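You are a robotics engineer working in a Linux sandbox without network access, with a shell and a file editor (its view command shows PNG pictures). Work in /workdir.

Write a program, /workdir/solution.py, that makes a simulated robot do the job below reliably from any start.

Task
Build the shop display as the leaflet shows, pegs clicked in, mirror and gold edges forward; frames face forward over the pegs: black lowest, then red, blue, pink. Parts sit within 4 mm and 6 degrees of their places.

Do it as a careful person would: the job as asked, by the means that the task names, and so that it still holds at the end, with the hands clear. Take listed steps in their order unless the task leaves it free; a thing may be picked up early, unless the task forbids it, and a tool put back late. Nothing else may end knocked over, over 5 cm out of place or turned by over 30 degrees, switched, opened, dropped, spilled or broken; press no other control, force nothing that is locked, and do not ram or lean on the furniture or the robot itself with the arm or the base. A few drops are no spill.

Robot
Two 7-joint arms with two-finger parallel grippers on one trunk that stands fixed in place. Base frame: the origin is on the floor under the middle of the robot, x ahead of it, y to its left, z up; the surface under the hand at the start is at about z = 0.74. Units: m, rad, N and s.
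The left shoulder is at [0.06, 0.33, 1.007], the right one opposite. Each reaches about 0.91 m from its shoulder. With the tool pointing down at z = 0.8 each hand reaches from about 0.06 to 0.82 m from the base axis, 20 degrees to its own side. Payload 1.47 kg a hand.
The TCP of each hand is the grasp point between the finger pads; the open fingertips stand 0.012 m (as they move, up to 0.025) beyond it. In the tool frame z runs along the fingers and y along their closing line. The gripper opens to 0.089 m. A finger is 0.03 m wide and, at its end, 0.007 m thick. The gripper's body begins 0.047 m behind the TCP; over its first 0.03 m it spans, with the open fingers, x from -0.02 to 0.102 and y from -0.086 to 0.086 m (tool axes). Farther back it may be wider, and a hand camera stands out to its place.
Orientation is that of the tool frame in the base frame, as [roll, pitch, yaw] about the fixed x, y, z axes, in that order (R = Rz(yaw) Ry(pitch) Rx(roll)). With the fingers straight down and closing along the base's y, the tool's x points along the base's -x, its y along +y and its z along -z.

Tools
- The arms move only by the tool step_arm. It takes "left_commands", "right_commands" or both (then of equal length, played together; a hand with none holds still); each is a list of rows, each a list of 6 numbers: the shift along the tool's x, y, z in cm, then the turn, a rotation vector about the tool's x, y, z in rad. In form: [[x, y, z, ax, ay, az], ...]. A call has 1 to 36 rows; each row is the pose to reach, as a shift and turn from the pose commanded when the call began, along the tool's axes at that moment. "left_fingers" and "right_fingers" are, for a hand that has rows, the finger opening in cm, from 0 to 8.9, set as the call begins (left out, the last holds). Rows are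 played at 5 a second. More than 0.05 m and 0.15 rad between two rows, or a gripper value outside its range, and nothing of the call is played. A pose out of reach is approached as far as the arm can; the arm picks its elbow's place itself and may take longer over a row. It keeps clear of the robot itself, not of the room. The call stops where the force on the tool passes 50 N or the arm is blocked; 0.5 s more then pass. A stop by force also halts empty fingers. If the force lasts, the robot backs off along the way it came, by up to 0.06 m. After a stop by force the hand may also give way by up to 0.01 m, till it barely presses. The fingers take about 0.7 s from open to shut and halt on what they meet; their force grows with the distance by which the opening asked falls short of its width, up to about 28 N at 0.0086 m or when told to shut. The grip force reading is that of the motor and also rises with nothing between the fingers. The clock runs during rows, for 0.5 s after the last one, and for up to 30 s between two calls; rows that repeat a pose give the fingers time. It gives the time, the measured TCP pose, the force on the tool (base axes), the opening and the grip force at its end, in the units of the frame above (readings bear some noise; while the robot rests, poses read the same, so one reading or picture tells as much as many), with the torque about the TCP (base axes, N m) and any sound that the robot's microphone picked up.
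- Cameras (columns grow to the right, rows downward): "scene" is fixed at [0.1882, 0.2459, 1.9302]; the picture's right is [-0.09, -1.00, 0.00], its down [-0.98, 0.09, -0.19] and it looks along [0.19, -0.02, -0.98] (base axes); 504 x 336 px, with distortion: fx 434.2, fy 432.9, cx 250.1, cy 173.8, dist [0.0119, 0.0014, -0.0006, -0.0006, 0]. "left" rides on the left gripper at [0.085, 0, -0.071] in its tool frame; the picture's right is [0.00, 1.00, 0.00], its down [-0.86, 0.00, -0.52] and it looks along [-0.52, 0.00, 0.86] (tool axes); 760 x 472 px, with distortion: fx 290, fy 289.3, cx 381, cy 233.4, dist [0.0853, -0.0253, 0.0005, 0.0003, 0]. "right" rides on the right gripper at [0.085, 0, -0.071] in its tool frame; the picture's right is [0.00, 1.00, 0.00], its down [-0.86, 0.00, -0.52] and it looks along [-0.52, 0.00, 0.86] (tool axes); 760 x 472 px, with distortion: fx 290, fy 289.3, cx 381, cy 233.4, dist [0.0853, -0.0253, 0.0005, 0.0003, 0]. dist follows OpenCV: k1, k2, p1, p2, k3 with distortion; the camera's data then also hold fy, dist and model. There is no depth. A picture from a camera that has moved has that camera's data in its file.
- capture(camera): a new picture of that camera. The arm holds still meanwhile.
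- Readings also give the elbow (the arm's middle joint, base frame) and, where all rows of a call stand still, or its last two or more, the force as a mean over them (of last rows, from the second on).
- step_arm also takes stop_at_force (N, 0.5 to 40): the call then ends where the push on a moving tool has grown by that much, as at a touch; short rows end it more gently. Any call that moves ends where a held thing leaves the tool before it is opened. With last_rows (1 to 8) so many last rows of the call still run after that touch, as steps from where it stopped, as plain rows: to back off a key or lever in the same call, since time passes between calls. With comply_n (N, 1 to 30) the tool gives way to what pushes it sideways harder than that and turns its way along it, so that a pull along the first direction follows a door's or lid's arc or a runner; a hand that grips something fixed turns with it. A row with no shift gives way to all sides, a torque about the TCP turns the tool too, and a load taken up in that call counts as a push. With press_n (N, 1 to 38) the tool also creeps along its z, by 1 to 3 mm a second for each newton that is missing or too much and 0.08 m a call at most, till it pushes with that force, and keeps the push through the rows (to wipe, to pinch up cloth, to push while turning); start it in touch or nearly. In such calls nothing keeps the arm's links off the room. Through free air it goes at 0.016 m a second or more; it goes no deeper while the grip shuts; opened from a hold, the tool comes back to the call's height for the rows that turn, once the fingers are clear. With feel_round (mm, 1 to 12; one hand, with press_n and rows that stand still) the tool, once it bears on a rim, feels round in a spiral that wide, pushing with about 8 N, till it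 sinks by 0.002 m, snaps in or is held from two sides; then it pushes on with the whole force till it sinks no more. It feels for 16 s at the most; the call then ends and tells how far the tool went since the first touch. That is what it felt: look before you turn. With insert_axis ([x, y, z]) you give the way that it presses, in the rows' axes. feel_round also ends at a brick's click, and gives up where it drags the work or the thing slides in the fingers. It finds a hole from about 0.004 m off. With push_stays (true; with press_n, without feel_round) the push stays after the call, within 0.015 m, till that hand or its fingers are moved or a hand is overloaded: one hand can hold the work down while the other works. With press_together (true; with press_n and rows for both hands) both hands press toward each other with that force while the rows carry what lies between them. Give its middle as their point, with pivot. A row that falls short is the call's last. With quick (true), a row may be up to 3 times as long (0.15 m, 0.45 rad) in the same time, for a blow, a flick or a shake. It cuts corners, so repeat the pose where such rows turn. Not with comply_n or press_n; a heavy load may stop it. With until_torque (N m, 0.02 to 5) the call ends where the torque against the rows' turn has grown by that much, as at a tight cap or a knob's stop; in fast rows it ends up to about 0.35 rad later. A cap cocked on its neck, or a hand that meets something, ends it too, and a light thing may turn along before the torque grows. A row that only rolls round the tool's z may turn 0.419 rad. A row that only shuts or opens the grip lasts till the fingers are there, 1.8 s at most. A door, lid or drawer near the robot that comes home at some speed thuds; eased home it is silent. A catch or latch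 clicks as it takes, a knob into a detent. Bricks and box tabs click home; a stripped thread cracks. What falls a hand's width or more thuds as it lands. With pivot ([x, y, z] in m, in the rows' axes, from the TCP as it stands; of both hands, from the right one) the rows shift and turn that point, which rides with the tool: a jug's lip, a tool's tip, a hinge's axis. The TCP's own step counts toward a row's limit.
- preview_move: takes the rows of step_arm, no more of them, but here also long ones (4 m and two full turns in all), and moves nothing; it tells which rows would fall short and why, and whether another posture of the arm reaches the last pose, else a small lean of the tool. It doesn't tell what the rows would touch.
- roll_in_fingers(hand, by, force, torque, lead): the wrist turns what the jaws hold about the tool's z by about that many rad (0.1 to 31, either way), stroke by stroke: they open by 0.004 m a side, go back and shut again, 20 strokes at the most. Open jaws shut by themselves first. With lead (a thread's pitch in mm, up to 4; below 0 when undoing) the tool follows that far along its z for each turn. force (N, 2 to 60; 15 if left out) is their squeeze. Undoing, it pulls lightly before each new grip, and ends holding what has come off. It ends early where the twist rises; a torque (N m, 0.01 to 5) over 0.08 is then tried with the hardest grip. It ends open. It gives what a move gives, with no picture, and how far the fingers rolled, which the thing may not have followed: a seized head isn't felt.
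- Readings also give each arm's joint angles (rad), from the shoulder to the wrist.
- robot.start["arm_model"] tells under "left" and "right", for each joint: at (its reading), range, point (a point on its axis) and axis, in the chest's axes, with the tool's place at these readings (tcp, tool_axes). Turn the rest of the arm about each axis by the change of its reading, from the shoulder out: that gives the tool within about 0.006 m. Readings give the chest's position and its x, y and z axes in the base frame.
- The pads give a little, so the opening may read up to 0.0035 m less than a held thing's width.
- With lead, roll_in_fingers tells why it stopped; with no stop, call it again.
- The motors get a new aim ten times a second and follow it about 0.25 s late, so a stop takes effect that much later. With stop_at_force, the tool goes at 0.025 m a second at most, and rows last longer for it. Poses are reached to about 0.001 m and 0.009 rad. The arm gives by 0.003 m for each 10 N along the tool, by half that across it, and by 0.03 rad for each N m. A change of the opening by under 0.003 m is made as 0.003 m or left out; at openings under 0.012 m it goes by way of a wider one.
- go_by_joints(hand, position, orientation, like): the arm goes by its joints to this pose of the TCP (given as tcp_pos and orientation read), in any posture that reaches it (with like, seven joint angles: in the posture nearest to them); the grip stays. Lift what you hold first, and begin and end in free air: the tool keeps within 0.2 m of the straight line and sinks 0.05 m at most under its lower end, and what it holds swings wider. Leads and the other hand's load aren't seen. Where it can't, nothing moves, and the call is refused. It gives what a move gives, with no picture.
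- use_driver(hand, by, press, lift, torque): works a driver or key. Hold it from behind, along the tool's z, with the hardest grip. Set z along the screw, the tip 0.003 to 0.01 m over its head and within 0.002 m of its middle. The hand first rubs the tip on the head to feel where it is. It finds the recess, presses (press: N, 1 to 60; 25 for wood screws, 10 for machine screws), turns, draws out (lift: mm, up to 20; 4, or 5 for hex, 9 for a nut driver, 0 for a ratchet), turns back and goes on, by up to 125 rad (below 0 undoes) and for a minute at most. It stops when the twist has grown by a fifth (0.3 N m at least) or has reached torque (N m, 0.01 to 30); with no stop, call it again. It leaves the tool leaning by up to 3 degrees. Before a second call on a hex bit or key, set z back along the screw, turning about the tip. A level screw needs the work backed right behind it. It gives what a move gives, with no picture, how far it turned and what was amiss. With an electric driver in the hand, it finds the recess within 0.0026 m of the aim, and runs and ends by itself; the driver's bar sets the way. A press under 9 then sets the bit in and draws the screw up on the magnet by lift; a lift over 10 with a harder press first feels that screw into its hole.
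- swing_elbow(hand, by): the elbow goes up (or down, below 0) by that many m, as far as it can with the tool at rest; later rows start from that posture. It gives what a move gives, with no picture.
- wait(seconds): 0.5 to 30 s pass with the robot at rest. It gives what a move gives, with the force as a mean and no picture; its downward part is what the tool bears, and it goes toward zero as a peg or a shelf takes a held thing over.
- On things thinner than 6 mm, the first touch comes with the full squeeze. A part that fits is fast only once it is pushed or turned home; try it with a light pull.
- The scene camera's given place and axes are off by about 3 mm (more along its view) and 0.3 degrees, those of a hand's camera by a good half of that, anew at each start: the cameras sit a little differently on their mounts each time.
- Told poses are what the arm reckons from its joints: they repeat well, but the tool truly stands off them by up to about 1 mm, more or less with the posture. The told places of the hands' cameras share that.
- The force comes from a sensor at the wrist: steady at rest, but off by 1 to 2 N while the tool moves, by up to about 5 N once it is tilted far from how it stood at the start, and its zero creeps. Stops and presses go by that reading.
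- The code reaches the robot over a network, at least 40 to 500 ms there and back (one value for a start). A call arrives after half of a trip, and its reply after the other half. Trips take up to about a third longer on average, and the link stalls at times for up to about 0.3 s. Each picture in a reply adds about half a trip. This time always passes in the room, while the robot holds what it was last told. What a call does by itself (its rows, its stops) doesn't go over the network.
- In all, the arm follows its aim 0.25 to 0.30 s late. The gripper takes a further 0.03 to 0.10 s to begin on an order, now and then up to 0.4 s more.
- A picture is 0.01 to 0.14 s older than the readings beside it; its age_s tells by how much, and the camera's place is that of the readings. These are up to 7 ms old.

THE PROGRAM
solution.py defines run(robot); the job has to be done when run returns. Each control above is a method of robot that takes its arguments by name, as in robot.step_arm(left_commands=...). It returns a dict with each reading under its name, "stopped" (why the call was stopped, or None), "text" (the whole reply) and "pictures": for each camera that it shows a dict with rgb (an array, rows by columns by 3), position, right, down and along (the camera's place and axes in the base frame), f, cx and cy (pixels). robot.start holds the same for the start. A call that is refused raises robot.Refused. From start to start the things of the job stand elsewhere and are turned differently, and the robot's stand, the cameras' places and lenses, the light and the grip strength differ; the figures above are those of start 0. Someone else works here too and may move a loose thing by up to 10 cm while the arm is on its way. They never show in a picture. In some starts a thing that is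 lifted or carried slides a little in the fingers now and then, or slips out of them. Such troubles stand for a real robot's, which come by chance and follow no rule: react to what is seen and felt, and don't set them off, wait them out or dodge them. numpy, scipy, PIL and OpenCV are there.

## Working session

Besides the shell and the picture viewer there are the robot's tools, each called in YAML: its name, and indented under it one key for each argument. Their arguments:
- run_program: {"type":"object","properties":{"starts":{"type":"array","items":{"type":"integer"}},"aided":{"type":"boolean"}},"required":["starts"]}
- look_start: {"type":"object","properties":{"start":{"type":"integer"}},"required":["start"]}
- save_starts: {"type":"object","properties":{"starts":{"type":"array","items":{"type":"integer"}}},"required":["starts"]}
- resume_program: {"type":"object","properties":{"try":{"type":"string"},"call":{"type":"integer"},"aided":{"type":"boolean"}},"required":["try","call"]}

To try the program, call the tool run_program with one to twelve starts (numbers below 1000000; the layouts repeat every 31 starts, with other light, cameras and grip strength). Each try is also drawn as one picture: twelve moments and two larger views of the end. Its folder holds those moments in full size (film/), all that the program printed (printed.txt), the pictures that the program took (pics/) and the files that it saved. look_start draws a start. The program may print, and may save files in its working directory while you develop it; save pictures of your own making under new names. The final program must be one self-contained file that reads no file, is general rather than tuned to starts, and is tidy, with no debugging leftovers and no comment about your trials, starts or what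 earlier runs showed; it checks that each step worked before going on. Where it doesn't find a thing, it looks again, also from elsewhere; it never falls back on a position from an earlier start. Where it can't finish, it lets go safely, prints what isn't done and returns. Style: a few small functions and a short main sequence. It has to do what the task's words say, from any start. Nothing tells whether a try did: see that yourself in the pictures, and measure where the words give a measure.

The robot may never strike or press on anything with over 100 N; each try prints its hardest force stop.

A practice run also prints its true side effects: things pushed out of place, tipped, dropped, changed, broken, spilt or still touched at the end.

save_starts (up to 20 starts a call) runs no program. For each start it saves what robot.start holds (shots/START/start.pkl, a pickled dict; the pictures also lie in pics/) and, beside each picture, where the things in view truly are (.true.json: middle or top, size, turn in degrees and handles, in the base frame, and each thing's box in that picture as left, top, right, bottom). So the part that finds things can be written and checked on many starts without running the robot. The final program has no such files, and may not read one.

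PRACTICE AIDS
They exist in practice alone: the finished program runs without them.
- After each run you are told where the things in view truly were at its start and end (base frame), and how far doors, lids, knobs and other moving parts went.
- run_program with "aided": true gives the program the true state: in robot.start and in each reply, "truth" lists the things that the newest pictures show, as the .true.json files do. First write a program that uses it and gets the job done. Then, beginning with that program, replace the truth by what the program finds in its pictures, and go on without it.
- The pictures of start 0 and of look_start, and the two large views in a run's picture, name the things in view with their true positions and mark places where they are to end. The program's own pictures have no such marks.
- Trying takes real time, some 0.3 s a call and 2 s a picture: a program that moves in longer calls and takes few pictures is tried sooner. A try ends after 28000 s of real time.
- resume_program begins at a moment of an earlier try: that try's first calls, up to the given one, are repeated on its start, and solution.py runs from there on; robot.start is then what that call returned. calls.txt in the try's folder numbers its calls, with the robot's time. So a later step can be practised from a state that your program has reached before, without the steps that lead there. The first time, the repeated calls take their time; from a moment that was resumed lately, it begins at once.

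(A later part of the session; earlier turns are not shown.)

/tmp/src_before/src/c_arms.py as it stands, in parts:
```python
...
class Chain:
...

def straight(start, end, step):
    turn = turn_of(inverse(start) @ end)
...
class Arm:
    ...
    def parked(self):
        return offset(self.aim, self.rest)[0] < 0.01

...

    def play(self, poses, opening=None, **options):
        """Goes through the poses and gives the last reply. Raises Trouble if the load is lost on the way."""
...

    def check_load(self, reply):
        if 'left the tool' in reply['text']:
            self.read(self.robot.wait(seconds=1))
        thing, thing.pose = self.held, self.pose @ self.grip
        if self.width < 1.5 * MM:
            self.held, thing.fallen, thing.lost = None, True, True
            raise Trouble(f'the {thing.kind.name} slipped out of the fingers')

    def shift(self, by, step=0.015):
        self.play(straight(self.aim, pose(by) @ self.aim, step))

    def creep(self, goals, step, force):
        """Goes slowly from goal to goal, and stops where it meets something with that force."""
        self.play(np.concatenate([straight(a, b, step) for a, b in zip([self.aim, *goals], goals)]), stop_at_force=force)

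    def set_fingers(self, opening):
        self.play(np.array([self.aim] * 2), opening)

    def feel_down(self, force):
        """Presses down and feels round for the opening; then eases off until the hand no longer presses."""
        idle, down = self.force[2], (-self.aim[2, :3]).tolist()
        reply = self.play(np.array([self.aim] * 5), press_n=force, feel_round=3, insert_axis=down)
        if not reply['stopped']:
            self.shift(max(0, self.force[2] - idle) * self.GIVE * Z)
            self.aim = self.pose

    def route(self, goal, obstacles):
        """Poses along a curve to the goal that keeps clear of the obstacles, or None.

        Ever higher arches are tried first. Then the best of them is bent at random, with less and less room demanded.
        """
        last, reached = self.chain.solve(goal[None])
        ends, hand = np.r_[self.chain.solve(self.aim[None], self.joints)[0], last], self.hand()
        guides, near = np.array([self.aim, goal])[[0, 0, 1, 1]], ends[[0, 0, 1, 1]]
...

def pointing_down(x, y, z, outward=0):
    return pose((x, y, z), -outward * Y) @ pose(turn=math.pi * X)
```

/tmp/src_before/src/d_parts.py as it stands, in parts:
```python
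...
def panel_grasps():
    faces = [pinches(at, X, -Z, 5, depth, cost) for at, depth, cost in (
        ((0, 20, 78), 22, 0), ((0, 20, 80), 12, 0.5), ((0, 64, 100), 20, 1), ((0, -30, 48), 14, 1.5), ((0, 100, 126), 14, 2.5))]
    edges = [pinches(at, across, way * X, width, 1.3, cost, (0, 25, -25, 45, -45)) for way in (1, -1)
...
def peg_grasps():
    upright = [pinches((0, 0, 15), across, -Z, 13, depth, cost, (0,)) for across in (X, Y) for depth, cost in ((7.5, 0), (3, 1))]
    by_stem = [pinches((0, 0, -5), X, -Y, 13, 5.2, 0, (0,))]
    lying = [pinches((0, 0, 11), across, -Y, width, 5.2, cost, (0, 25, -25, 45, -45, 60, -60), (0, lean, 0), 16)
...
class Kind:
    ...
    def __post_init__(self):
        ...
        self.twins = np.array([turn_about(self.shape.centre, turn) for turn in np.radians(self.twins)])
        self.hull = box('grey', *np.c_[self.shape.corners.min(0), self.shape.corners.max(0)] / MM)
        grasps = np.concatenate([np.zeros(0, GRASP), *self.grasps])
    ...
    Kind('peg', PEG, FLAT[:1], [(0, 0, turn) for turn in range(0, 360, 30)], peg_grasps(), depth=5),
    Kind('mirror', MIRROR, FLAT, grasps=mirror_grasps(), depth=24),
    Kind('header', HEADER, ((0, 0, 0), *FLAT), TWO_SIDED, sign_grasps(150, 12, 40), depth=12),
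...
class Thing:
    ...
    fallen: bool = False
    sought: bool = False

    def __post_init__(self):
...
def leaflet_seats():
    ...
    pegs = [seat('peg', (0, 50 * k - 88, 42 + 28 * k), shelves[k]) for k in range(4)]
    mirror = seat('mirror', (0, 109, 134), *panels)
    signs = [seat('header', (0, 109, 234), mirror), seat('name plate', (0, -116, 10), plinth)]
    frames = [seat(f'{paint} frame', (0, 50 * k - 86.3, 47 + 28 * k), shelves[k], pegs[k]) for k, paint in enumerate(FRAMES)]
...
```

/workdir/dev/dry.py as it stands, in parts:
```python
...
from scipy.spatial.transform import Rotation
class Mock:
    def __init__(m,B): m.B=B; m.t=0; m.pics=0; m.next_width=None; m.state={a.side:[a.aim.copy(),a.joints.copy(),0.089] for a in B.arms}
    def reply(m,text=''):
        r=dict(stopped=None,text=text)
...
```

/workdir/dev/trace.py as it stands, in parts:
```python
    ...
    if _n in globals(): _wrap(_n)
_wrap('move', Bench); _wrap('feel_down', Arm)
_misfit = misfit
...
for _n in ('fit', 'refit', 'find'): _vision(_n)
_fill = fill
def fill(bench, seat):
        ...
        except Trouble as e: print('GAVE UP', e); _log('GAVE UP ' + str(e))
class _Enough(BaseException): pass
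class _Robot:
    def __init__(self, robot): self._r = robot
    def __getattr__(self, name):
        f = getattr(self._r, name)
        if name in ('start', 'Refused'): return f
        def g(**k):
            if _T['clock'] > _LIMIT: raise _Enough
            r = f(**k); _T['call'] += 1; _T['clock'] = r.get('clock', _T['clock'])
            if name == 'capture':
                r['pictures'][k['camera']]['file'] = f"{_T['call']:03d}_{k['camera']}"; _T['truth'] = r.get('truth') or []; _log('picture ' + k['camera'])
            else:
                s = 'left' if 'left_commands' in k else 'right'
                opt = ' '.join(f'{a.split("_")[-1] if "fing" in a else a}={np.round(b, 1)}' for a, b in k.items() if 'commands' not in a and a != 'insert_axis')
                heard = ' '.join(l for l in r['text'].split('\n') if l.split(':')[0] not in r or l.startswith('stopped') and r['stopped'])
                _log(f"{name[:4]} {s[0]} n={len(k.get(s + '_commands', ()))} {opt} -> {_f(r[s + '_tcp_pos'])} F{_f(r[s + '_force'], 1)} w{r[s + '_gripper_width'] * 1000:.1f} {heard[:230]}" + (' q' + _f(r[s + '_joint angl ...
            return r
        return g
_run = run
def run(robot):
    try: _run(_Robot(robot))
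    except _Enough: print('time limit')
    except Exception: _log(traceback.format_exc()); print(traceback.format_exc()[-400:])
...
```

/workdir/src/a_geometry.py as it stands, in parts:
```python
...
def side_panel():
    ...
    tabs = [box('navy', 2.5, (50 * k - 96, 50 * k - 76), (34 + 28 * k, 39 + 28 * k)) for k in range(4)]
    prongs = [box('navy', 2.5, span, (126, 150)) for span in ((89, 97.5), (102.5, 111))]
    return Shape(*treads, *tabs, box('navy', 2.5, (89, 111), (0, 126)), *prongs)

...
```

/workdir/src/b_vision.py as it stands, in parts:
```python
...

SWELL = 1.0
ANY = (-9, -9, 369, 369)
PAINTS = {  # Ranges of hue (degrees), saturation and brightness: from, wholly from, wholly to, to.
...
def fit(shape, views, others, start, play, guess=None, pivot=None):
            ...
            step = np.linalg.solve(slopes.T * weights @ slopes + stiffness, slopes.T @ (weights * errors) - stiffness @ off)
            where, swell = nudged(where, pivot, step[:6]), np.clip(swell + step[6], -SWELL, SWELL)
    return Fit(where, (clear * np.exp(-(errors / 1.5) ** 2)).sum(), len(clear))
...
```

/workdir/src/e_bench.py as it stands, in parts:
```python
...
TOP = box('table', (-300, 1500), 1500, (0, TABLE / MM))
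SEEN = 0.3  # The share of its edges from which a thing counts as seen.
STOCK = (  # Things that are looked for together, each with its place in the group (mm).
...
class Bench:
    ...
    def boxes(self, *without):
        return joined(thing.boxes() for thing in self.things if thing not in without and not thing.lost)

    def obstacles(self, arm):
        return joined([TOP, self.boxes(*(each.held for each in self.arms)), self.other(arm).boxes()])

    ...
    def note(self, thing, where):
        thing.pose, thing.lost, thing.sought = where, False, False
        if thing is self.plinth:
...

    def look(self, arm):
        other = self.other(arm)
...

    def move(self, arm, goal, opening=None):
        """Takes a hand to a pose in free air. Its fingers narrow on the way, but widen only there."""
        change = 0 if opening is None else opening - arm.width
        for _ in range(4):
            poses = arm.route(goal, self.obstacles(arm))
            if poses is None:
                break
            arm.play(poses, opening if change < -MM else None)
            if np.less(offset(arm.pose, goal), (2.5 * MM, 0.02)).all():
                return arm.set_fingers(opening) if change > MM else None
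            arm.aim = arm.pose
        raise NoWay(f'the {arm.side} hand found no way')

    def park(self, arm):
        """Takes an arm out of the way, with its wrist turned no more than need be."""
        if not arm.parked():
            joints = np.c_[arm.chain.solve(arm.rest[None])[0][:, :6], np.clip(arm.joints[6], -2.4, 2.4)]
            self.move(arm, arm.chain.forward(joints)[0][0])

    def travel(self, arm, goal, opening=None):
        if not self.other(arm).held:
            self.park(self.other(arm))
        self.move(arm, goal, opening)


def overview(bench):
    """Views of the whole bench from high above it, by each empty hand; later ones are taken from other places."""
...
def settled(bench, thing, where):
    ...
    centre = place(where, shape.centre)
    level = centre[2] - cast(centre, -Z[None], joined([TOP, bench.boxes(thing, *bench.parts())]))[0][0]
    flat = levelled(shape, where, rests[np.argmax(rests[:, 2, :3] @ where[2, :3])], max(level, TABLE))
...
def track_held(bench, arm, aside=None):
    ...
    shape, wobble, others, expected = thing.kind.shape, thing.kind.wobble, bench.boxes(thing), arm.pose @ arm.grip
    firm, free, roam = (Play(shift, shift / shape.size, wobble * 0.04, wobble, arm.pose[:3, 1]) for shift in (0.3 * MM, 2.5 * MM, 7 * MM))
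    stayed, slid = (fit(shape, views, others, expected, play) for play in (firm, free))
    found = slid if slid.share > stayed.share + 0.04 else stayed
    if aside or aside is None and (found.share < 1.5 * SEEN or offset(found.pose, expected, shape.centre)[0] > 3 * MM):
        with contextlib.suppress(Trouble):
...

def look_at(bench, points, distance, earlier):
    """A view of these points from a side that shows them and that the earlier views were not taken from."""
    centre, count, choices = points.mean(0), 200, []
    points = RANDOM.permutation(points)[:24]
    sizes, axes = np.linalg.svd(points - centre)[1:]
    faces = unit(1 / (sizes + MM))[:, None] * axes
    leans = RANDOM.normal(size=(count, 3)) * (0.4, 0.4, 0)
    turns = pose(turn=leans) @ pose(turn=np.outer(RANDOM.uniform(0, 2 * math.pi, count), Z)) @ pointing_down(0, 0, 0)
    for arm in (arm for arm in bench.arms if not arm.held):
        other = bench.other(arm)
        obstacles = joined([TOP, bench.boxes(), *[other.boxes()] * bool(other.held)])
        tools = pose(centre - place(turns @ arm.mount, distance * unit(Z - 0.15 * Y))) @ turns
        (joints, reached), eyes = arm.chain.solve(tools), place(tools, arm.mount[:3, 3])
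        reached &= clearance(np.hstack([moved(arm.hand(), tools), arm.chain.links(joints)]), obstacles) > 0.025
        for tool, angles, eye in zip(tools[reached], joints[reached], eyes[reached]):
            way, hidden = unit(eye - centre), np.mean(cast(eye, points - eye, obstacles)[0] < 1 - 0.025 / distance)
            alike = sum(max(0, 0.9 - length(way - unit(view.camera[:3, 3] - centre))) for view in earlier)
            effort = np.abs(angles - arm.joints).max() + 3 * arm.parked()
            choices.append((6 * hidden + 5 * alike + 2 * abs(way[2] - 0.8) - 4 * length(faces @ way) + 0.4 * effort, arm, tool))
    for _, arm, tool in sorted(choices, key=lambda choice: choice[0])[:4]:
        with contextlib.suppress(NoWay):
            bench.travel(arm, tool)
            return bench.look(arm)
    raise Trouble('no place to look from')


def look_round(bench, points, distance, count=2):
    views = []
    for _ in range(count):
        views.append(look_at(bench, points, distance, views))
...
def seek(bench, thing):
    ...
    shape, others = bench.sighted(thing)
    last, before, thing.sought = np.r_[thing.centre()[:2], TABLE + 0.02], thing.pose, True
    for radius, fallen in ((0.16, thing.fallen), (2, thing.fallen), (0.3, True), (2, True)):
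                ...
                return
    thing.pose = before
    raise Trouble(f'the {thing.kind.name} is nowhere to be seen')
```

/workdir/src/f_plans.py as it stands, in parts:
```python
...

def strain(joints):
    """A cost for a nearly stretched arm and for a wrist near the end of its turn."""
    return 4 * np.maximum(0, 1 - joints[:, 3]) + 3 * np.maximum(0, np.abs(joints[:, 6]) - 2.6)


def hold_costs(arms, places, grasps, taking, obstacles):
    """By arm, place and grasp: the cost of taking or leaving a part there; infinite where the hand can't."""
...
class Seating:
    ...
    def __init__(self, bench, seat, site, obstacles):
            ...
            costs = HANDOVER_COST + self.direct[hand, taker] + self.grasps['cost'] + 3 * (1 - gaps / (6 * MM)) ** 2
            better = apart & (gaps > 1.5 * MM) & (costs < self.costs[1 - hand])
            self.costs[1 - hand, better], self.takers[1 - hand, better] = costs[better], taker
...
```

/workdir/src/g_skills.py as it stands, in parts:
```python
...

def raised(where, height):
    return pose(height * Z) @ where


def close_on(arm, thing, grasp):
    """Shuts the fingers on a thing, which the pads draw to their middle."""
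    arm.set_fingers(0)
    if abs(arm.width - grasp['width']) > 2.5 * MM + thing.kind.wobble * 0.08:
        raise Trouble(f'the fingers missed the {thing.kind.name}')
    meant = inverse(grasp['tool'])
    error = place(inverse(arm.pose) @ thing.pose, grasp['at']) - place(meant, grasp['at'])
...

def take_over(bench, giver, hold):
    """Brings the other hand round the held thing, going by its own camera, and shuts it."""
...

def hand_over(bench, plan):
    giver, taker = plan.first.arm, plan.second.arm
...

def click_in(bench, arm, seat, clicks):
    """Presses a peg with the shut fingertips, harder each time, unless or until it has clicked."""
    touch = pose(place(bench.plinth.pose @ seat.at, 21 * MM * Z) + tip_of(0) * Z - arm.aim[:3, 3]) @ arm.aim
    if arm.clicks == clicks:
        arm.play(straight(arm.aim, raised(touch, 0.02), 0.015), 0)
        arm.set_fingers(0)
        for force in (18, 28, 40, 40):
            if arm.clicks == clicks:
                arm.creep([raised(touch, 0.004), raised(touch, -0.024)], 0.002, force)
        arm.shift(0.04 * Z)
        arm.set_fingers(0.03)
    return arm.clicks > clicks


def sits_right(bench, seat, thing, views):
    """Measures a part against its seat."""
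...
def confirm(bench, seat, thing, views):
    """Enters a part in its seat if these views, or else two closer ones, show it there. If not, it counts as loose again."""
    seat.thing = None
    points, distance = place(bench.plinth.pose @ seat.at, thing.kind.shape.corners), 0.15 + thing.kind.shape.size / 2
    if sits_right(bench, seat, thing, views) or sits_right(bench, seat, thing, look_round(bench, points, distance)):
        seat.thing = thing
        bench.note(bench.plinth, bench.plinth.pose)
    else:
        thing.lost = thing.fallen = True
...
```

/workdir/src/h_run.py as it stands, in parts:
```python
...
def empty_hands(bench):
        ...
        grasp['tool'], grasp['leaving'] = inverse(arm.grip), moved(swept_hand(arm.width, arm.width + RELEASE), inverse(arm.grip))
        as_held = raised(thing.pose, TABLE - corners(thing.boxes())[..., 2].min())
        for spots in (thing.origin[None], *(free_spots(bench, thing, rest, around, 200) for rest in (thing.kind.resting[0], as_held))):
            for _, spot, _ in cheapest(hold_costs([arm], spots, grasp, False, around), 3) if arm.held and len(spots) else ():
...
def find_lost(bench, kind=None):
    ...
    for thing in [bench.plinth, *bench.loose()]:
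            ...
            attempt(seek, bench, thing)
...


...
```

```bash
cd /workdir && python - <<'E'
from sub import *
sub('b_vision.py',"SWELL = 1.0\n","")
sub('b_vision.py',"np.clip(swell + step[6], -SWELL, SWELL)","np.clip(swell + step[6], -1, 1)")
# arms
between('c_arms.py','    def play(self','    def check_load','''    def astray(self):
        """Whether the arm has worked itself into a posture far from the one that its moves are planned with."""
        elbows = self.chain.forward(np.r_[self.chain.solve(self.aim[None])[0], [self.joints]])[1][:, 3]
        return length(elbows[0] - elbows[1]) > 0.15 or np.abs(self.joints[[0, 2]]).max() > 2.2

    def straighten(self):
        with contextlib.suppress(self.robot.Refused):
            self.read(self.robot.go_by_joints(hand=self.side, position=self.aim[:3, 3].tolist(),
                                              orientation=Rotation.from_matrix(self.aim[:3, :3]).as_euler('xyz').tolist(),
                                              like=self.chain.solve(self.aim[None])[0][0].tolist()))

    def play(self, poses, opening=None, **options):
        """Goes through the poses, and tells whether it was stopped short. Raises Trouble if the load is lost on the way."""
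        if opening is not None:
            options[f'{self.side}_fingers'] = 100 * min(opening, 0.089)
        for first in range(0, len(poses), 36):
            steps = inverse(self.aim) @ poses[first:first + 36]
            options[f'{self.side}_commands'] = np.c_[100 * steps[:, :3, 3], turn_of(steps)].tolist()
            reply = self.robot.step_arm(**options)
            self.read(reply)
            stopped = bool(reply['stopped']) or 'out of reach' in reply['text']
            self.aim = self.pose if stopped else self.aim @ steps[-1]
            self.clicks += 'snap' in reply['text']
            if stopped:
                break
        if self.held:
            self.check_load(reply)
        return stopped

''')
between('c_arms.py','    def check_load','    def set_fingers','''    def check_load(self, reply):
        if 'left the tool' in reply['text']:
            self.read(self.robot.wait(seconds=1))
        thing, thing.pose = self.held, self.pose @ self.grip
        if self.width < 1.5 * MM:
            self.held, thing.fallen, thing.lost, thing.pose = None, True, True, lowered(thing)
            raise Trouble(f'the {thing.kind.name} slipped out of the fingers')

    def through(self, goals, step):
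        return np.concatenate([straight(a, b, step) for a, b in zip([self.aim, *goals], goals)])

    def shift(self, by, step=0.015):
        self.play(self.through([pose(by) @ self.aim], step))

    def creep(self, goals, step, force):
        """Goes slowly from goal to goal, and tells whether it has met something with that force."""
        return self.play(self.through(goals, step), stop_at_force=force)

    def follow(self, path, opening):
        """Goes along a route and tells whether it got to the end. If it didn't, it goes back the way it came."""
        path = np.r_[self.through(path[:1], 0.04), path[1:]]
        trail = np.r_[[self.aim], path]
        if self.play(path, opening):
            done = sum(offset(trail, self.pose) * np.array([[1], [0.3]])).argmin()
            self.play(self.through(trail[max(done - 1, 0)::-1], 0.045))
            return False
        if offset(self.pose, self.aim)[0] > 2 * MM:
            self.aim = pose((self.pose - self.aim)[:3, 3]) @ self.aim
        return True

''')
between('c_arms.py','    def feel_down','    def route','''    def feel_down(self, force):
        """Presses down and feels round for the opening; then eases off until the hand no longer presses."""
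        idle, down = self.force[2], (-self.aim[2, :3]).tolist()
        if not self.play(np.array([self.aim] * 5), press_n=force, feel_round=3, insert_axis=down):
            self.shift(max(0, self.force[2] - idle) * self.GIVE * Z)
            self.aim = pose((self.pose - self.aim)[:3, 3]) @ self.aim

''')
sub('c_arms.py',"ends, hand = np.r_[self.chain.solve(self.aim[None], self.joints)[0], last], self.hand()","ends, hand = np.r_[[self.joints], last], self.hand()")
sub('c_arms.py',"def pointing_down(",'''def raised(where, height):
    return pose(height * Z) @ where


def lowered(thing):
    """The pose of a thing if it went straight down to the bench."""
    return raised(thing.pose, TABLE - corners(thing.boxes())[..., 2].min())


def pointing_down(''')
sub('g_skills.py','''def raised(where, height):
    return pose(height * Z) @ where


''','')
sub('h_run.py','''        as_held = raised(thing.pose, TABLE - corners(thing.boxes())[..., 2].min())
''','')
sub('h_run.py','(thing.kind.resting[0], as_held)','(thing.kind.resting[0], lowered(thing))')
# bench
sub('e_bench.py',"if thing not in without and not thing.lost)","if thing not in without and not thing.missing)")
between('e_bench.py','    def move(self','def overview','''    def move(self, arm, goal, opening=None):
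        """Takes a hand to a pose in free air. Its fingers narrow on the way, but widen only there."""
        change, path = 0 if opening is None else opening - arm.width, arm.route(goal, self.obstacles(arm))
        if path is None or not arm.follow(path, opening if change < -MM else None):
            raise NoWay(f'the {arm.side} hand found no way')
        if change > MM:
            arm.set_fingers(opening)

    def park(self, arm):
        """Takes an arm out of the way, with its wrist turned no more than need be."""
        if not arm.parked():
            joints = np.c_[arm.chain.solve(arm.rest[None])[0][:, :6], np.clip(arm.joints[6], -2.4, 2.4)]
            self.move(arm, arm.chain.forward(joints)[0][0])
        if arm.astray() and not arm.held:
            arm.straighten()

    def travel(self, arm, goal, opening=None):
        for each in (self.other(arm), arm):
            if not each.held and (each is not arm or arm.astray()):
                self.park(each)
        self.move(arm, goal, opening)


''')
sub('c_arms.py',"offset(self.aim, self.rest)[0] < 0.01","offset(self.aim, self.rest)[0] < 0.02")
sub('e_bench.py',"thing.pose, thing.lost, thing.sought = where, False, False","thing.pose, thing.lost, thing.missing = where, False, False")
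sub('d_parts.py',"    sought: bool = False\n","    missing: bool = False\n")
sub('e_bench.py',"last, before, thing.sought = np.r_[thing.centre()[:2], TABLE + 0.02], thing.pose, True","last, before = np.r_[thing.centre()[:2], TABLE + 0.02], thing.pose")
sub('e_bench.py',"    thing.pose = before\n","            thing.pose = before\n    thing.missing = True\n")
sub('h_run.py',"not thing.sought or bench","not thing.missing or bench")
sub('h_run.py',"thing.lost and not thing.sought","thing.lost and not thing.missing")
sub('e_bench.py',"bench.boxes(thing, *bench.parts())]))[0][0]","bench.boxes(thing, *bench.loose())]))[0][0]")
sub('e_bench.py',"return joined([TOP, self.boxes(*(each.held for each in self.arms)), self.other(arm).boxes()])","return joined([TOP, BASES, self.boxes(*(each.held for each in self.arms)), self.other(arm).boxes()])")
sub('e_bench.py',"SEEN = 0.3 ","BASES = joined(box('white', (-10, 130), (y - 70, y + 70), (0, 910)) for y in (-330, 330))\nSEEN = 0.3 ")
sub('e_bench.py',"obstacles = joined([TOP, bench.boxes(), *[other.boxes()] * bool(other.held)])","obstacles = joined([TOP, BASES, bench.boxes(), *[other.boxes()] * bool(other.held)])")
sub('e_bench.py',"""        tools = pose(centre - place(turns @ arm.mount, distance * unit(Z - 0.15 * Y))) @ turns
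""","""        tools = pose(centre - ranges[:, None] * (turns @ arm.mount)[:, :3, :3] @ unit(Z - 0.15 * Y)) @ turns
""") if 0 else None
between('e_bench.py','def look_at','def look_round','''def look_at(bench, points, distance, earlier):
    """A view of these points from a side that shows them and that the earlier views were not taken from."""
    centre, count, choices = points.mean(0), 300, []
    points = RANDOM.permutation(points)[:24]
    sizes, axes = np.linalg.svd(points - centre)[1:]
    faces = unit(1 / (sizes + MM))[:, None] * axes
    leans = RANDOM.normal(size=(count, 3)) * (0.4, 0.4, 0)
    turns = pose(turn=leans) @ pose(turn=np.outer(RANDOM.uniform(0, 2 * math.pi, count), Z)) @ pointing_down(0, 0, 0)
    sights = np.outer(distance + 0.14 * RANDOM.random(count) ** 3, unit(Z - 0.15 * Y))
    for arm in (arm for arm in bench.arms if not arm.held):
        other = bench.other(arm)
        obstacles = joined([TOP, BASES, bench.boxes(), *[other.boxes()] * bool(other.held)])
        tools = pose(centre - place(turns @ arm.mount, sights[:, None])[:, 0]) @ turns
        (joints, reached), eyes = arm.chain.solve(tools), place(tools, arm.mount[:3, 3])
        reached &= clearance(np.hstack([moved(arm.hand(), tools), arm.chain.links(joints)]), obstacles) > 0.025
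        for tool, angles, eye, cost in zip(tools[reached], joints[reached], eyes[reached], strain(joints[reached])):
            way, far = unit(eye - centre), length(eye - centre)
            hidden = np.mean(cast(eye, points - eye, obstacles)[0] < 1 - 0.025 / far)
            alike = sum(max(0, 0.9 - length(way - unit(view.camera[:3, 3] - centre))) for view in earlier)
            cost += 0.4 * (np.abs(angles - arm.joints).max() + 3 * arm.parked()) + 3 * far / distance
            choices.append((cost + 6 * hidden + 5 * alike + 2 * abs(way[2] - 0.8) - 4 * length(faces @ way), arm, tool))
    for _, arm, tool in sorted(choices, key=lambda choice: choice[0])[:4]:
        with contextlib.suppress(NoWay):
            bench.travel(arm, tool)
            return bench.look(arm)
    raise Trouble('no place to look from')


''')
sub('f_plans.py','''def strain(joints):
    """A cost for a nearly stretched arm and for a wrist near the end of its turn."""
    return 4 * np.maximum(0, 1 - joints[:, 3]) + 3 * np.maximum(0, np.abs(joints[:, 6]) - 2.6)


''','')
sub('c_arms.py','def straight(','''def strain(joints):
    """A cost for a nearly stretched arm, and for a wrist that is nearly straight or near the end of its turn."""
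    return np.maximum(0, np.c_[1 - joints[:, 3], 0.5 - joints[:, 5], np.abs(joints[:, 6]) - 2.5]) @ (4, 1.5, 3)


def straight(''')
sub('e_bench.py',"""    firm, free, roam = (Play(shift, shift / shape.size, wobble * 0.04, wobble, arm.pose[:3, 1]) for shift in (0.3 * MM, 2.5 * MM, 7 * MM))
""","""    slack = min(2.5 * MM, shape.size / 20)
    firm, free, roam = (Play(shift, shift / shape.size, wobble * 0.04, wobble, arm.pose[:3, 1]) for shift in (0.3 * MM, slack, 7 * MM))
""")
sub('e_bench.py',"shape.centre)[0] > 3 * MM):","shape.centre)[0] > 1.3 * slack):")
# parts
sub('d_parts.py',"seat('mirror', (0, 109, 134)","seat('mirror', (0, 109, 124)")
sub('d_parts.py',"seat('header', (0, 109, 234)","seat('header', (0, 109, 224)")
sub('d_parts.py',"grasps=mirror_grasps(), depth=24","grasps=mirror_grasps(), depth=34")
sub('a_geometry.py',"span, (126, 150)) for","span, (116, 150)) for")
sub('a_geometry.py',"(89, 111), (0, 126))","(89, 111), (0, 116))")
sub('d_parts.py',", ((0, -30, 48), 14, 1.5), ((0, 100, 126), 14, 2.5))]",", ((0, -14, 54), 14, 1.5))]")
sub('d_parts.py',"for depth, cost in ((7.5, 0), (3, 1))]","for depth, cost in ((7.5, 0), (4.5, 1))]")
sub('d_parts.py',"pinches((0, 0, -5), X","pinches((0, 0, -5.5), X")
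sub('f_plans.py',"(gaps > 1.5 * MM)","(gaps > MM)")
# skills
between('g_skills.py','def take_over','def hand_over','''def reach_in(giver, taker, grasp):
    """Moves the taker's open fingers round the held thing. Where they come near the giver's, it goes by touching them."""
    thing, goal = giver.held, giver.held.pose @ grasp['tool']
    gap = clearance(moved(fingers(grasp['opening']), goal)[None], moved(fingers(giver.width), giver.pose))[0]
    if not taker.creep([goal @ pose(-0.03 * Z), goal @ pose(-0.003 * Z)], 0.005, 5):
        if gap < 3 * MM and taker.creep([goal @ pose((gap + 0.005) * Z)], 0.0015, 3):
            thing.pose = pose(np.clip((inverse(goal) @ taker.pose)[2, 3] - gap, -3 * MM, 5 * MM) * goal[:3, 2]) @ thing.pose
        taker.creep([thing.pose @ grasp['tool']], 0.003, 8)
    return offset(taker.pose, thing.pose @ grasp['tool'])[0] < 2.5 * MM


def take_over(bench, giver, hold):
    """Brings the other hand round the held thing, going by its own camera, and shuts it."""
    thing, taker, grasp, play = giver.held, hold.arm, hold.grasp, Play(1.5 * MM, 0.02, 1.5 * MM, 0.02)
    track_held(bench, giver, aside=False)
    bench.travel(taker, thing.pose @ grasp['tool'] @ pose(-0.035 * Z), grasp['opening'])
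    giver.set_fingers(0)
    found = refit(thing.kind.shape, [bench.look(taker)], bench.boxes(thing), [thing.pose], play, replace(play, shift=4 * MM, lift=4 * MM))
    thing.pose = found.pose if found.share > SEEN else thing.pose
    if reach_in(giver, taker, grasp):
        with contextlib.suppress(Trouble):
            close_on(taker, thing, grasp)
    if not taker.held:
        taker.set_fingers(grasp['opening'])
        taker.shift(-0.04 * taker.aim[:3, 2])
        giver.set_fingers(0)


''')
between('g_skills.py','def click_in','def sits_right','''def click_in(bench, arm, seat, clicks):
    """Presses a peg with the shut fingertips, harder each time, unless or until it has clicked."""
    touch = pose(place(bench.plinth.pose @ seat.at, 21 * MM * Z) + tip_of(0) * Z - arm.aim[:3, 3]) @ arm.aim
    if arm.clicks == clicks:
        arm.play(arm.through([raised(touch, 0.02), raised(touch, 0.02), raised(touch, 0.008)], 0.008), 0)
        for force in (24, 39, 40):
            if arm.clicks == clicks:
                arm.creep([raised(touch, -0.024)], 0.002, force)
        arm.play(arm.through([raised(touch, 0.04)], 0.012), 0.03)
    return arm.clicks > clicks


''')
sub('g_skills.py','''    if sits_right(bench, seat, thing, views) or sits_right(bench, seat, thing, look_round(bench, points, distance)):
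''','''    if all(abs(unit(view.camera[:3, 3] - thing.centre()) @ thing.pose[:3, :3] @ thing.kind.face) < 0.3 for view in views):
        views = [*views, look_at(bench, points, distance, views)]
    if sits_right(bench, seat, thing, views) or sits_right(bench, seat, thing, look_round(bench, points, distance)):
''')
sub('g_skills.py','''"""Enters a part in its seat if these views, or else two closer ones, show it there. If not, it counts as loose again."""''','''"""Enters a part in its seat if views of its face show it there. If not, it counts as loose again."""''')
sub('d_parts.py',"        self.hull = box(","        self.face = np.eye(3)[np.ptp(self.shape.corners, axis=0).argmin()]\n        self.hull = box(")
sub('g_skills.py','''        seat.thing = thing
        bench.note(bench.plinth, bench.plinth.pose)
''','''        bench.enter(seat, thing)
''')
sub('e_bench.py',"    def look(self, arm):",'''    def enter(self, seat, thing):
        seat.thing, thing.pose = thing, self.plinth.pose @ seat.at

    def look(self, arm):''')
sub('h_run.py','''    seat.clicked = thing.kind.shape is not PEG or click_in(bench, hold.arm, seat, clicks)
    confirm(bench, seat, thing, [bench.look(hold.arm)])
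''','''    if thing.kind.shape is PEG and click_in(bench, hold.arm, seat, clicks):
        return bench.enter(seat, thing)
    confirm(bench, seat, thing, [bench.look(hold.arm)])
    seat.clicked = thing.kind.shape is not PEG
''')
E
sed -i 's/l.split(.:.)\[0\] not in r or/"reach" in l or l.split(":")[0] not in r or/' dev/trace.py; grep -n '"reach"' dev/trace.py | cut -c1-200
python - <<'E'
s=open('/workdir/dev/dry.py').read()
s=s.replace("class Mock:\n","class Mock:\n    Refused=KeyError\n")
open('/workdir/dev/dry.py','w').write(s)
E
time dev/both.sh dev/dry.py 0 1 2 3 4 5
```

```text
99:                heard = ' '.join(l for l in r['text'].split('\n') if "reach" in l or l.split(":")[0] not in r or l.startswith('stopped') and r['stopped'])
 0 sid sid she she she she put H peg H peg H peg H peg mir hea nam bla red blu pin [the display is built] robot 717s pics 125 cpu 32s
 2 UNBLOCK:peg [the hands can not get at the peg] sid sid UNBLOCK:peg [the hands can not get at the peg] she she she she H peg H peg H peg UNBLOCK:peg [the hands can not get at the peg] UNBLOCK:peg [the hands can not get at the peg] UNBLOCK:peg [the hands can not get at the peg] UNBLOCK:peg [the hands can not get at the peg] UNBLOCK:peg [the hands can not get at the peg] UNBLOCK:peg [the hands can not get at the peg] UNBLOCK:peg [the hands can not get at the peg] UNBLOCK:peg [the hands can not get at the peg] UNBLOCK:peg [the hands can not get at the peg] UNBLOCK:peg [the hands can not get at the peg] UNBLOCK:peg [the hands can not get at the peg] UNBLOCK:peg [the hands can not get at the peg] [no peg could be put in its place] [not done: peg, mirror, header, name plate, black frame, red frame, blue frame, pink frame] robot 356s pics 59 cpu 18s
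  unreachable? [0.49 0.4  0.85]
 4 sid sid she she she she H peg H peg put put H peg H peg mir hea nam bla red blu put pin [the display is built] robot 773s pics 131 cpu 31s
 1 sid sid she she she she H peg put H peg H peg put H peg mir hea nam bla red blu pin [the display is built] robot 757s pics 128 cpu 35s
 3 ASIDE:peg put ASIDE:peg put ASIDE:peg put sid sid DRAW[-120.   21.]1 she she she she H peg H peg put H peg put H peg mir hea nam bla red blu pin [the display is built] robot 841s pics 143 cpu 123s
 5 ASIDE:peg put sid sid she she she she H peg H peg H peg put H peg mir hea nam bla red blu pin [the display is built] robot 760s pics 127 cpu 32s
real	3m15.811s
user	4m37.449s
sys	0m2.892s
```

```bash
cd /workdir && python - <<'E'
from sub import *
sub('g_skills.py',"goal @ pose(-0.003 * Z)], 0.005, 5)","goal @ pose(-0.006 * Z)], 0.005, 5)")
sub('g_skills.py',"- gap, -3 * MM, 5 * MM)","- gap, -5 * MM, 5 * MM)")
between('/workdir/dev/trace.py','_fill = fill','class _Robot','''class _Enough(BaseException): pass
class _Skip(Exception): pass
_fill, _attempt = fill, attempt
def attempt(step, bench, *a):
    if _T.get('seat', 0) >= 3 and step is bring: raise _Skip
    if _T.get('all', 0) >= 9: raise _Enough
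    def counted(*a):
        try: step(*a)
        except Trouble as e:
            if not any(w in str(e) for w in ('not where it was', 'slipped', 'no room')): _T['seat'] = _T.get('seat', 0) + 1; _T['all'] = _T.get('all', 0) + 1
            raise
    _attempt(counted, bench, *a)
def fill(bench, seat):
    _T['seat'] = 0
    if all(s.thing or s.kind.shape is PEG for s in seat.on) and not (seat.kind.shape is PEG and _T.get('nopeg')):
        try: _fill(bench, seat)
        except (Trouble, _Skip) as e: print('GAVE UP', seat.kind.name); _log('GAVE UP ' + seat.kind.name); _T['nopeg'] = _T.get('nopeg') or seat.kind.shape is PEG
    _T['seat'] = 0
_inspect = inspect
def inspect(bench):
    if all(s.thing for s in bench.seats): _inspect(bench)
''')
E
sed -i 's/ hand_over / reach_in hand_over /' dev/wrap.txt; sed -i "s/^_wrap('move', Bench);/_wrap('straighten', Arm); _wrap('move', Bench);/" dev/trace.py
python - <<'E'
s=open('/workdir/dev/trace.py').read()
s=s.replace("s = 'left' if 'left_commands' in k else 'right'","s = k.get('hand') or ('left' if 'left_commands' in k else 'right')").replace("if 'commands' not in a and a != 'insert_axis')","if 'commands' not in a and a not in ('insert_axis', 'hand', 'position', 'orientation', 'like'))")
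open('/workdir/dev/trace.py','w').write(s)
E
dev/build.sh 1150
```

```text
1882 solution.py
```

run_program:
  starts: [0,1,5,22]
  aided: true

```text
start 0: the program ran to its end; ended at 1152 s after 493 calls; force stops 0; side effects: none; picture: runs/020_start0/film.png
truly, at the start (base frame, m): display plinth middle [0.513, 0.2, 0.75], turned -90.0 degrees; stepped side panel middle [0.538, 0.402, 0.819], turned -8.0 degrees; stepped side panel middle [0.531, 0.354, 0.819], turned -8.0 degrees; display shelf middle [0.366, 0.632, 0.754], turned -109.0 degrees; display frame middle [0.491, -0.175, 0.763], turned 96.0 degrees; display shelf middle [0.439, 0.607, 0.754], turned -109.0 degrees; display frame middle [0.353, -0.188, 0.763], turned -91.0 degrees; display shelf middle [0.513, 0.581, 0.754], turned -109.0 degrees; display frame middle [0.54, -0.213, 0.763], turned -92.0 degrees; display shelf middle [0.587, 0.555, 0.754], turned -109.0 degrees; display frame middle [0.428, -0.124, 0.763], turned -114.0 degrees; mirror panel middle [0.545, 0.046, 0.8], turned 0.0 degrees; header sign middle [0.313, 0.024, 0.76], turned -99.0 degrees; name plate middle [0.545, -0.026, 0.763], turned 0.0 degrees; nose peg middle [0.312, -0.162, 0.746], turned 81.0 degrees; nose peg middle [0.344, 0.31, 0.746], turned -173.0 degrees
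truly, at the end (base frame, m): display plinth middle [0.512, 0.199, 0.75], turned -89.0 degrees; stepped side panel middle [0.519, 0.277, 0.823], turned 1.0 degrees; stepped side panel middle [0.522, 0.121, 0.823], turned 1.0 degrees; display shelf middle [0.435, 0.197, 0.784], turned -89.0 degrees; display frame middle [0.491, -0.175, 0.763], turned 96.0 degrees; display shelf middle [0.484, 0.198, 0.812], turned -89.0 degrees; display frame middle [0.353, -0.188, 0.763], turned -91.0 degrees; display shelf middle [0.535, 0.199, 0.84], turned -89.0 degrees; display frame middle [0.54, -0.213, 0.763], turned -92.0 degrees; display shelf middle [0.584, 0.2, 0.868], turned -89.0 degrees; display frame middle [0.428, -0.124, 0.763], turned -114.0 degrees; mirror panel middle [0.621, 0.201, 0.92], turned -89.0 degrees; header sign middle [0.33, 0.022, 0.756], turned -98.0 degrees; nose peg middle [0.318, 0.11, 0.747], turned 61.0 degrees; nose peg middle [0.524, 0.199, 0.849], turned 133.0 degrees; left temple middle [0.443, -0.127, 0.766], turned to 8.0 degrees (shut 8.0, open 90.0)
truly, parts that move: left temple turns from 8 (shut) to 90 (open) degrees: 8 at the start, 8 to 8 on the way, 8 at the end
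the peg does not sit right
the peg is nowhere to be seen
the peg is not where it was
the header slipped out of the fingers
there is no room round the peg
the hands can not get at the peg
the hands can not get at the peg
the hands can not get at the peg
GAVE UP peg
the hands can not get at the header
the hands can not get at the header
the hands can not get at the header
GAVE UP header
time limit
clock 1152 calls 493 cpu 73

start 1: the program ran to its end; ended at 327 s after 151 calls; force stops 0; side effects: wj peg2 is still touched; picture: runs/020_start1/film.png
truly, at the start (base frame, m): display plinth middle [0.479, 0.133, 0.75], turned -95.0 degrees; stepped side panel middle [0.608, 0.356, 0.819], turned 6.0 degrees; stepped side panel middle [0.613, 0.308, 0.819], turned 6.0 degrees; display shelf middle [0.463, 0.567, 0.754], turned -103.0 degrees; display frame middle [0.521, -0.322, 0.763], turned -173.0 degrees; display shelf middle [0.539, 0.55, 0.754], turned -103.0 degrees; display frame middle [0.38, -0.242, 0.763], turned -85.0 degrees; display shelf middle [0.616, 0.533, 0.754], turned -103.0 degrees; display frame middle [0.65, -0.215, 0.763], turned -79.0 degrees; display shelf middle [0.692, 0.516, 0.754], turned -103.0 degrees; display frame middle [0.432, -0.194, 0.763], turned -91.0 degrees; mirror panel middle [0.595, -0.004, 0.8], turned 0.0 degrees; header sign middle [0.716, 0.16, 0.76], turned -146.0 degrees; name plate middle [0.595, -0.076, 0.763], turned 0.0 degrees; nose peg middle [0.556, -0.161, 0.746], turned 142.0 degrees; nose peg middle [0.499, -0.117, 0.746], turned 2.0 degrees
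truly, at the end (base frame, m): display plinth middle [0.479, 0.134, 0.75], turned -95.0 degrees; stepped side panel middle [0.481, 0.055, 0.823], turned -6.0 degrees; stepped side panel middle [0.496, 0.21, 0.823], turned -5.0 degrees; display shelf middle [0.402, 0.141, 0.784], turned -95.0 degrees; display frame middle [0.521, -0.322, 0.763], turned -173.0 degrees; display shelf middle [0.452, 0.136, 0.812], turned -95.0 degrees; display frame middle [0.38, -0.242, 0.763], turned -85.0 degrees; display shelf middle [0.502, 0.132, 0.84], turned -96.0 degrees; display frame middle [0.65, -0.215, 0.763], turned -79.0 degrees; display shelf middle [0.552, 0.127, 0.868], turned -95.0 degrees; display frame middle [0.432, -0.194, 0.763], turned -91.0 degrees; mirror panel middle [0.595, -0.004, 0.8], turned 0.0 degrees; header sign middle [0.716, 0.16, 0.76], turned -146.0 degrees; name plate middle [0.595, -0.076, 0.763], turned 0.0 degrees; nose peg middle [0.556, -0.161, 0.746], turned 142.0 degrees; nose peg middle [0.499, -0.117, 0.746], turned 2.0 degrees
the side panel is not where it was
the right hand found no way
GAVE UP peg
GAVE UP mirror
GAVE UP name plate
GAVE UP black frame
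GAVE UP red frame
GAVE UP blue frame
GAVE UP pink frame
not done: peg, peg, peg, peg, mirror, header, name plate, black frame, red frame, blue frame, pink frame
clock 327 calls 151 cpu 26

start 5: the program ran to its end; ended at 1151 s after 503 calls; force stops 0; side effects: none; picture: runs/020_start5/film.png
truly, at the start (base frame, m): display plinth middle [0.582, 0.201, 0.75], turned -90.0 degrees; stepped side panel middle [0.584, 0.386, 0.819], turned 3.0 degrees; stepped side panel middle [0.587, 0.338, 0.819], turned 3.0 degrees; display shelf middle [0.511, 0.616, 0.754], turned -105.0 degrees; display frame middle [0.548, -0.174, 0.763], turned 82.0 degrees; display shelf middle [0.586, 0.595, 0.754], turned -105.0 degrees; display frame middle [0.376, -0.157, 0.763], turned -107.0 degrees; display shelf middle [0.661, 0.574, 0.754], turned -105.0 degrees; display frame middle [0.68, -0.189, 0.763], turned -108.0 degrees; display shelf middle [0.736, 0.554, 0.754], turned -105.0 degrees; display frame middle [0.506, -0.152, 0.763], turned -93.0 degrees; mirror panel middle [0.579, 0.023, 0.8], turned -1.0 degrees; header sign middle [0.744, 0.006, 0.76], turned -103.0 degrees; name plate middle [0.578, -0.049, 0.763], turned -1.0 degrees; nose peg middle [0.616, -0.092, 0.746], turned -155.0 degrees; nose peg middle [0.683, 0.066, 0.746], turned 80.0 degrees
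truly, at the end (base frame, m): display plinth middle [0.582, 0.201, 0.75], turned -90.0 degrees; stepped side panel middle [0.591, 0.123, 0.823], turned 0.0 degrees; stepped side panel middle [0.591, 0.279, 0.823], turned 0.0 degrees; display shelf middle [0.504, 0.201, 0.784], turned -90.0 degrees; display frame middle [0.497, 0.201, 0.81], turned -90.0 degrees; display shelf middle [0.554, 0.201, 0.812], turned -90.0 degrees; display frame middle [0.545, 0.202, 0.838], turned -89.0 degrees; display shelf middle [0.604, 0.201, 0.84], turned -90.0 degrees; display frame middle [0.68, -0.189, 0.763], turned -108.0 degrees; display shelf middle [0.654, 0.201, 0.868], turned -90.0 degrees; display frame middle [0.506, -0.152, 0.763], turned -93.0 degrees; mirror panel middle [0.691, 0.201, 0.92], turned -90.0 degrees; header sign middle [0.69, 0.202, 0.984], turned 90.0 degrees; name plate middle [0.466, 0.201, 0.767], turned -90.0 degrees; nose peg middle [0.543, 0.201, 0.821], turned 92.0 degrees; nose peg middle [0.493, 0.201, 0.793], turned 89.0 degrees
truly, parts that move: left temple turns from 8 (shut) to 90 (open) degrees: 8 at the start, 8 to 8 on the way, 8 at the end
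the peg is not where it was
the peg slipped out of the fingers
the peg does not sit right
the peg is nowhere to be seen
there is no way to put the mirror aside
GAVE UP peg
the name plate slipped out of the fingers
the hands can not get at the name plate
the hands can not get at the name plate
the hands can not get at the name plate
GAVE UP name plate
time limit
clock 1150 calls 503 cpu 73

start 22: the program ran to its end; ended at 678 s after 294 calls; force stops 0; side effects: wj peg0 is still touched; picture: runs/020_start22/film.png
truly, at the start (base frame, m): display plinth middle [0.455, 0.128, 0.75], turned 89.0 degrees; stepped side panel middle [0.524, 0.362, 0.819], turned -6.0 degrees; stepped side panel middle [0.519, 0.314, 0.819], turned -6.0 degrees; display shelf middle [0.43, 0.562, 0.754], turned -101.0 degrees; display frame middle [0.687, -0.216, 0.763], turned -126.0 degrees; display shelf middle [0.507, 0.547, 0.754], turned -101.0 degrees; display frame middle [0.357, -0.184, 0.763], turned -117.0 degrees; display shelf middle [0.583, 0.532, 0.754], turned -101.0 degrees; display frame middle [0.613, -0.223, 0.763], turned -86.0 degrees; display shelf middle [0.66, 0.517, 0.754], turned -101.0 degrees; display frame middle [0.458, -0.217, 0.763], turned -114.0 degrees; mirror panel middle [0.545, -0.004, 0.8], turned 0.0 degrees; header sign middle [0.697, -0.054, 0.76], turned 91.0 degrees; name plate middle [0.545, -0.076, 0.763], turned 0.0 degrees; nose peg middle [0.505, 0.264, 0.746], turned 4.0 degrees; nose peg middle [0.528, -0.166, 0.746], turned 21.0 degrees
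truly, at the end (base frame, m): display plinth middle [0.453, 0.129, 0.75], turned 88.0 degrees; stepped side panel middle [0.441, 0.051, 0.823], turned 178.0 degrees; stepped side panel middle [0.447, 0.207, 0.823], turned 178.0 degrees; display shelf middle [0.53, 0.125, 0.784], turned 88.0 degrees; display frame middle [0.687, -0.216, 0.763], turned -126.0 degrees; display shelf middle [0.48, 0.128, 0.812], turned 88.0 degrees; display frame middle [0.357, -0.184, 0.763], turned -117.0 degrees; display shelf middle [0.43, 0.129, 0.84], turned 88.0 degrees; display frame middle [0.613, -0.223, 0.763], turned -86.0 degrees; display shelf middle [0.38, 0.131, 0.868], turned 88.0 degrees; display frame middle [0.458, -0.217, 0.763], turned -114.0 degrees; mirror panel middle [0.545, -0.004, 0.8], turned 0.0 degrees; header sign middle [0.697, -0.054, 0.76], turned 91.0 degrees; name plate middle [0.545, -0.076, 0.763], turned 0.0 degrees; nose peg middle [0.299, -0.62, 1.096], turned -17.0 degrees; nose peg middle [0.491, 0.127, 0.821], turned -175.0 degrees
the hands can not get at the peg
the hands can not get at the peg
the right hand found no way
GAVE UP peg
GAVE UP mirror
GAVE UP name plate
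GAVE UP black frame
GAVE UP red frame
GAVE UP blue frame
GAVE UP pink frame
not done: peg, peg, mirror, header, name plate, black frame, red frame, blue frame, pink frame
clock 678 calls 294 cpu 41
```

```bash
cd /workdir && for s in 0 1 5 22; do echo "== $s"; grep -E "^ *[0-9]+ #[0-9]+ +(bring|prepare|seek|inspect|TROUBLE|straighten|GAVE|set_aside)" runs/020_start$s/log.txt | sed -E 's/ +/ /g; s/seat //; s/ \([-0-9 ]+\)$//' | cut -c1-60 | tr '\n' ';' | cut -c1-2300; echo; done; grep -h "reach" runs/020_start*/log.txt | grep -v reach_in | cut -c1-330 | head
```

```text
== 0
 37 #18 prepare ; 37 #18 bring side panel; 73 #36 bring side panel; 77 #37 straighten left; 107 #56 prepare ; 107 #56 bring shelf; 135 #73 bring shelf; 168 #90 bring shelf; 193 #106 bring shelf; 236 #124 bring peg; 364 #178 TROUBLE the right hand found no way; 378 #184 TROUBLE the peg does not sit right; 378 #184 seek peg@(417 205 790); 504 #245 TROUBLE the peg is nowhere to be seen; 504 #245 bring peg; 517 #248 TROUBLE the peg is not where it was; 517 #248 seek peg@(343 178 746); 535 #256 bring peg; 576 #275 straighten right; 607 #284 TROUBLE the right hand found no way; 620 #289 straighten right; 658 #306 bring peg; 722 #331 TROUBLE the left hand found no way; 769 #347 bring peg; 802 #362 bring peg; 853 #385 TROUBLE no place to look from; 869 #392 seek peg@(417 205 790); 891 #400 bring peg; 891 #400 set_aside header@(312 24 760); 906 #408 TROUBLE the header slipped out of the fingers; 906 #408 seek header@(313 24 760); 922 #416 bring peg; 936 #420 TROUBLE there is no room round the peg; 936 #420 bring peg; 936 #420 TROUBLE the hands can not get at the peg; 936 #420 bring peg; 936 #420 TROUBLE the hands can not get at the peg; 936 #420 bring peg; 936 #420 TROUBLE the hands can not get at the peg; 936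 #420 GAVE UP peg; 936 #420 bring mirror; 1076 #467 bring header; 1076 #467 TROUBLE the hands can not get at the header; 1076 #467 bring header; 1076 #467 TROUBLE the hands can not get at the header; 1076 #467 bring header; 1076 #467 TROUBLE the hands can not get at the header; 1076 #467 GAVE UP header; 1076 #467 bring name plate; 1135 #488 bring black frame;

== 1
 40 #19 prepare ; 40 #19 bring side panel; 84 #38 bring side panel; 91 #41 TROUBLE the side panel is not where it was; 91 #41 bring side panel; 118 #58 prepare ; 118 #58 bring shelf; 148 #75 bring shelf; 175 #91 bring shelf; 220 #109 bring shelf; 257 #126 bring peg; 323 #150 TROUBLE the right hand found no way; 323 #150 GAVE UP peg; 323 #150 GAVE UP mirror; 323 #150 GAVE UP name plate; 323 #150 GAVE UP black frame; 323 #150 GAVE UP red frame; 323 #150 GAVE UP blue frame; 323 #150 GAVE UP pink frame;

== 5
 39 #18 prepare ; 39 #18 set_aside peg@(682 66 746); 64 #26 TROUBLE no place to look from; 72 #31 bring side panel; 113 #51 bring side panel; 141 #69 prepare ; 141 #69 bring shelf; 171 #86 bring shelf; 197 #102 bring shelf; 224 #119 bring shelf; 265 #139 bring peg; 278 #142 TROUBLE the peg is not where it was; 278 #142 bring peg; 322 #161 straighten right; 349 #174 bring peg; 402 #198 TROUBLE the peg slipped out of the fingers; 402 #198 seek peg@(500 -5 750); 423 #206 bring peg; 464 #222 bring peg; 567 #264 bring peg; 573 #265 straighten left; 604 #280 bring peg; 725 #325 TROUBLE the peg does not sit right; 725 #325 seek peg@(590 202 849); 850 #384 TROUBLE the peg is nowhere to be seen; 850 #384 bring peg; 850 #384 set_aside mirror@(579 25 800); 850 #384 TROUBLE there is no way to put the mirror aside; 850 #384 GAVE UP peg; 850 #384 bring mirror; 933 #416 bring header; 984 #438 bring name plate; 1008 #447 TROUBLE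 the name plate slipped out of the fingers; 1008 #447 seek name plate@(465 201 757); 1030 #455 bring name plate; 1030 #455 TROUBLE the hands can not get at the name plate; 1030 #455 bring name plate; 1030 #455 TROUBLE the hands can not get at the name plate; 1030 #455 bring name plate; 1030 #455 TROUBLE the hands can not get at the name plate; 1030 #455 GAVE UP name plate; 1030 #455 bring black frame; 1083 #476 bring red frame; 1140 #499 bring blue frame;

== 22
 38 #18 prepare ; 38 #18 TROUBLE the hands can not get at the peg; 38 #18 bring side panel; 234 #93 bring side panel; 279 #114 prepare ; 279 #114 TROUBLE the hands can not get at the peg; 279 #114 bring shelf; 309 #130 bring shelf; 339 #146 bring shelf; 368 #162 bring shelf; 398 #178 bring peg; 480 #213 bring peg; 487 #214 straighten right; 531 #233 bring peg; 573 #253 straighten left; 600 #267 bring peg; 674 #293 TROUBLE the right hand found no way; 674 #293 GAVE UP peg; 674 #293 GAVE UP mirror; 674 #293 GAVE UP name plate; 674 #293 GAVE UP black frame; 674 #293 GAVE UP red frame; 674 #293 GAVE UP blue frame; 674 #293 GAVE UP pink frame;

   360 #177     step r n=19  -> (345.0 225.1 837.7) F(0.3 0.1 -0.8) w29.9 right hand out of reach, approached as far as the arm can: row 18 (row 18: the arm would meet the other arm; short by 0.005 m and 0.052 rad) q(1.61 0.88 -0.34 1.36 -0.65 1.25 1.42)
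   604 #283     step r n=36  -> (121.4 162.5 924.3) F(0.7 0.3 -0.8) w19.5 right hand out of reach, approached as far as the arm can: row 7 (row 7: the arm would meet the robot's body; short by 0.016 m and 0.017 rad) q(1.49 0.31 0.42 2.09 -1.25 1.45 -2.44)
   711 #329      step l n=36  -> (144.1 305.9 1060.9) F(-0.2 0.7 0.0) w19.2 left hand out of reach, approached as far as the arm can: row 26 (row 26: the arm would meet the robot's body; short by 0.006 m and 0.122 rad) q(1.14 -1.45 0.52 2.75 -0.35 2.02 -0.11)
   308 #148    step r n=5  -> (409.1 132.2 882.9) F(-0.8 -0.2 -0.3) w12.8 right hand out of reach, approached as far as the arm can: row 2 (row 2: joint 1 at its end (1 is at the shoulder); short by 0.009 m and 0.052 rad)
   658 #291    step r n=7  -> (457.8 119.1 931.8) F(-0.5 -0.9 -0.4) w12.8 right hand out of reach, approached as far as the arm can: row 4 (row 4: joint 1 at its end (1 is at the shoulder); short by 0.014 m and 0.087 rad) q(3.06 -1.07 -1.62 1.53 -1.10 1.49 -0.95)
```

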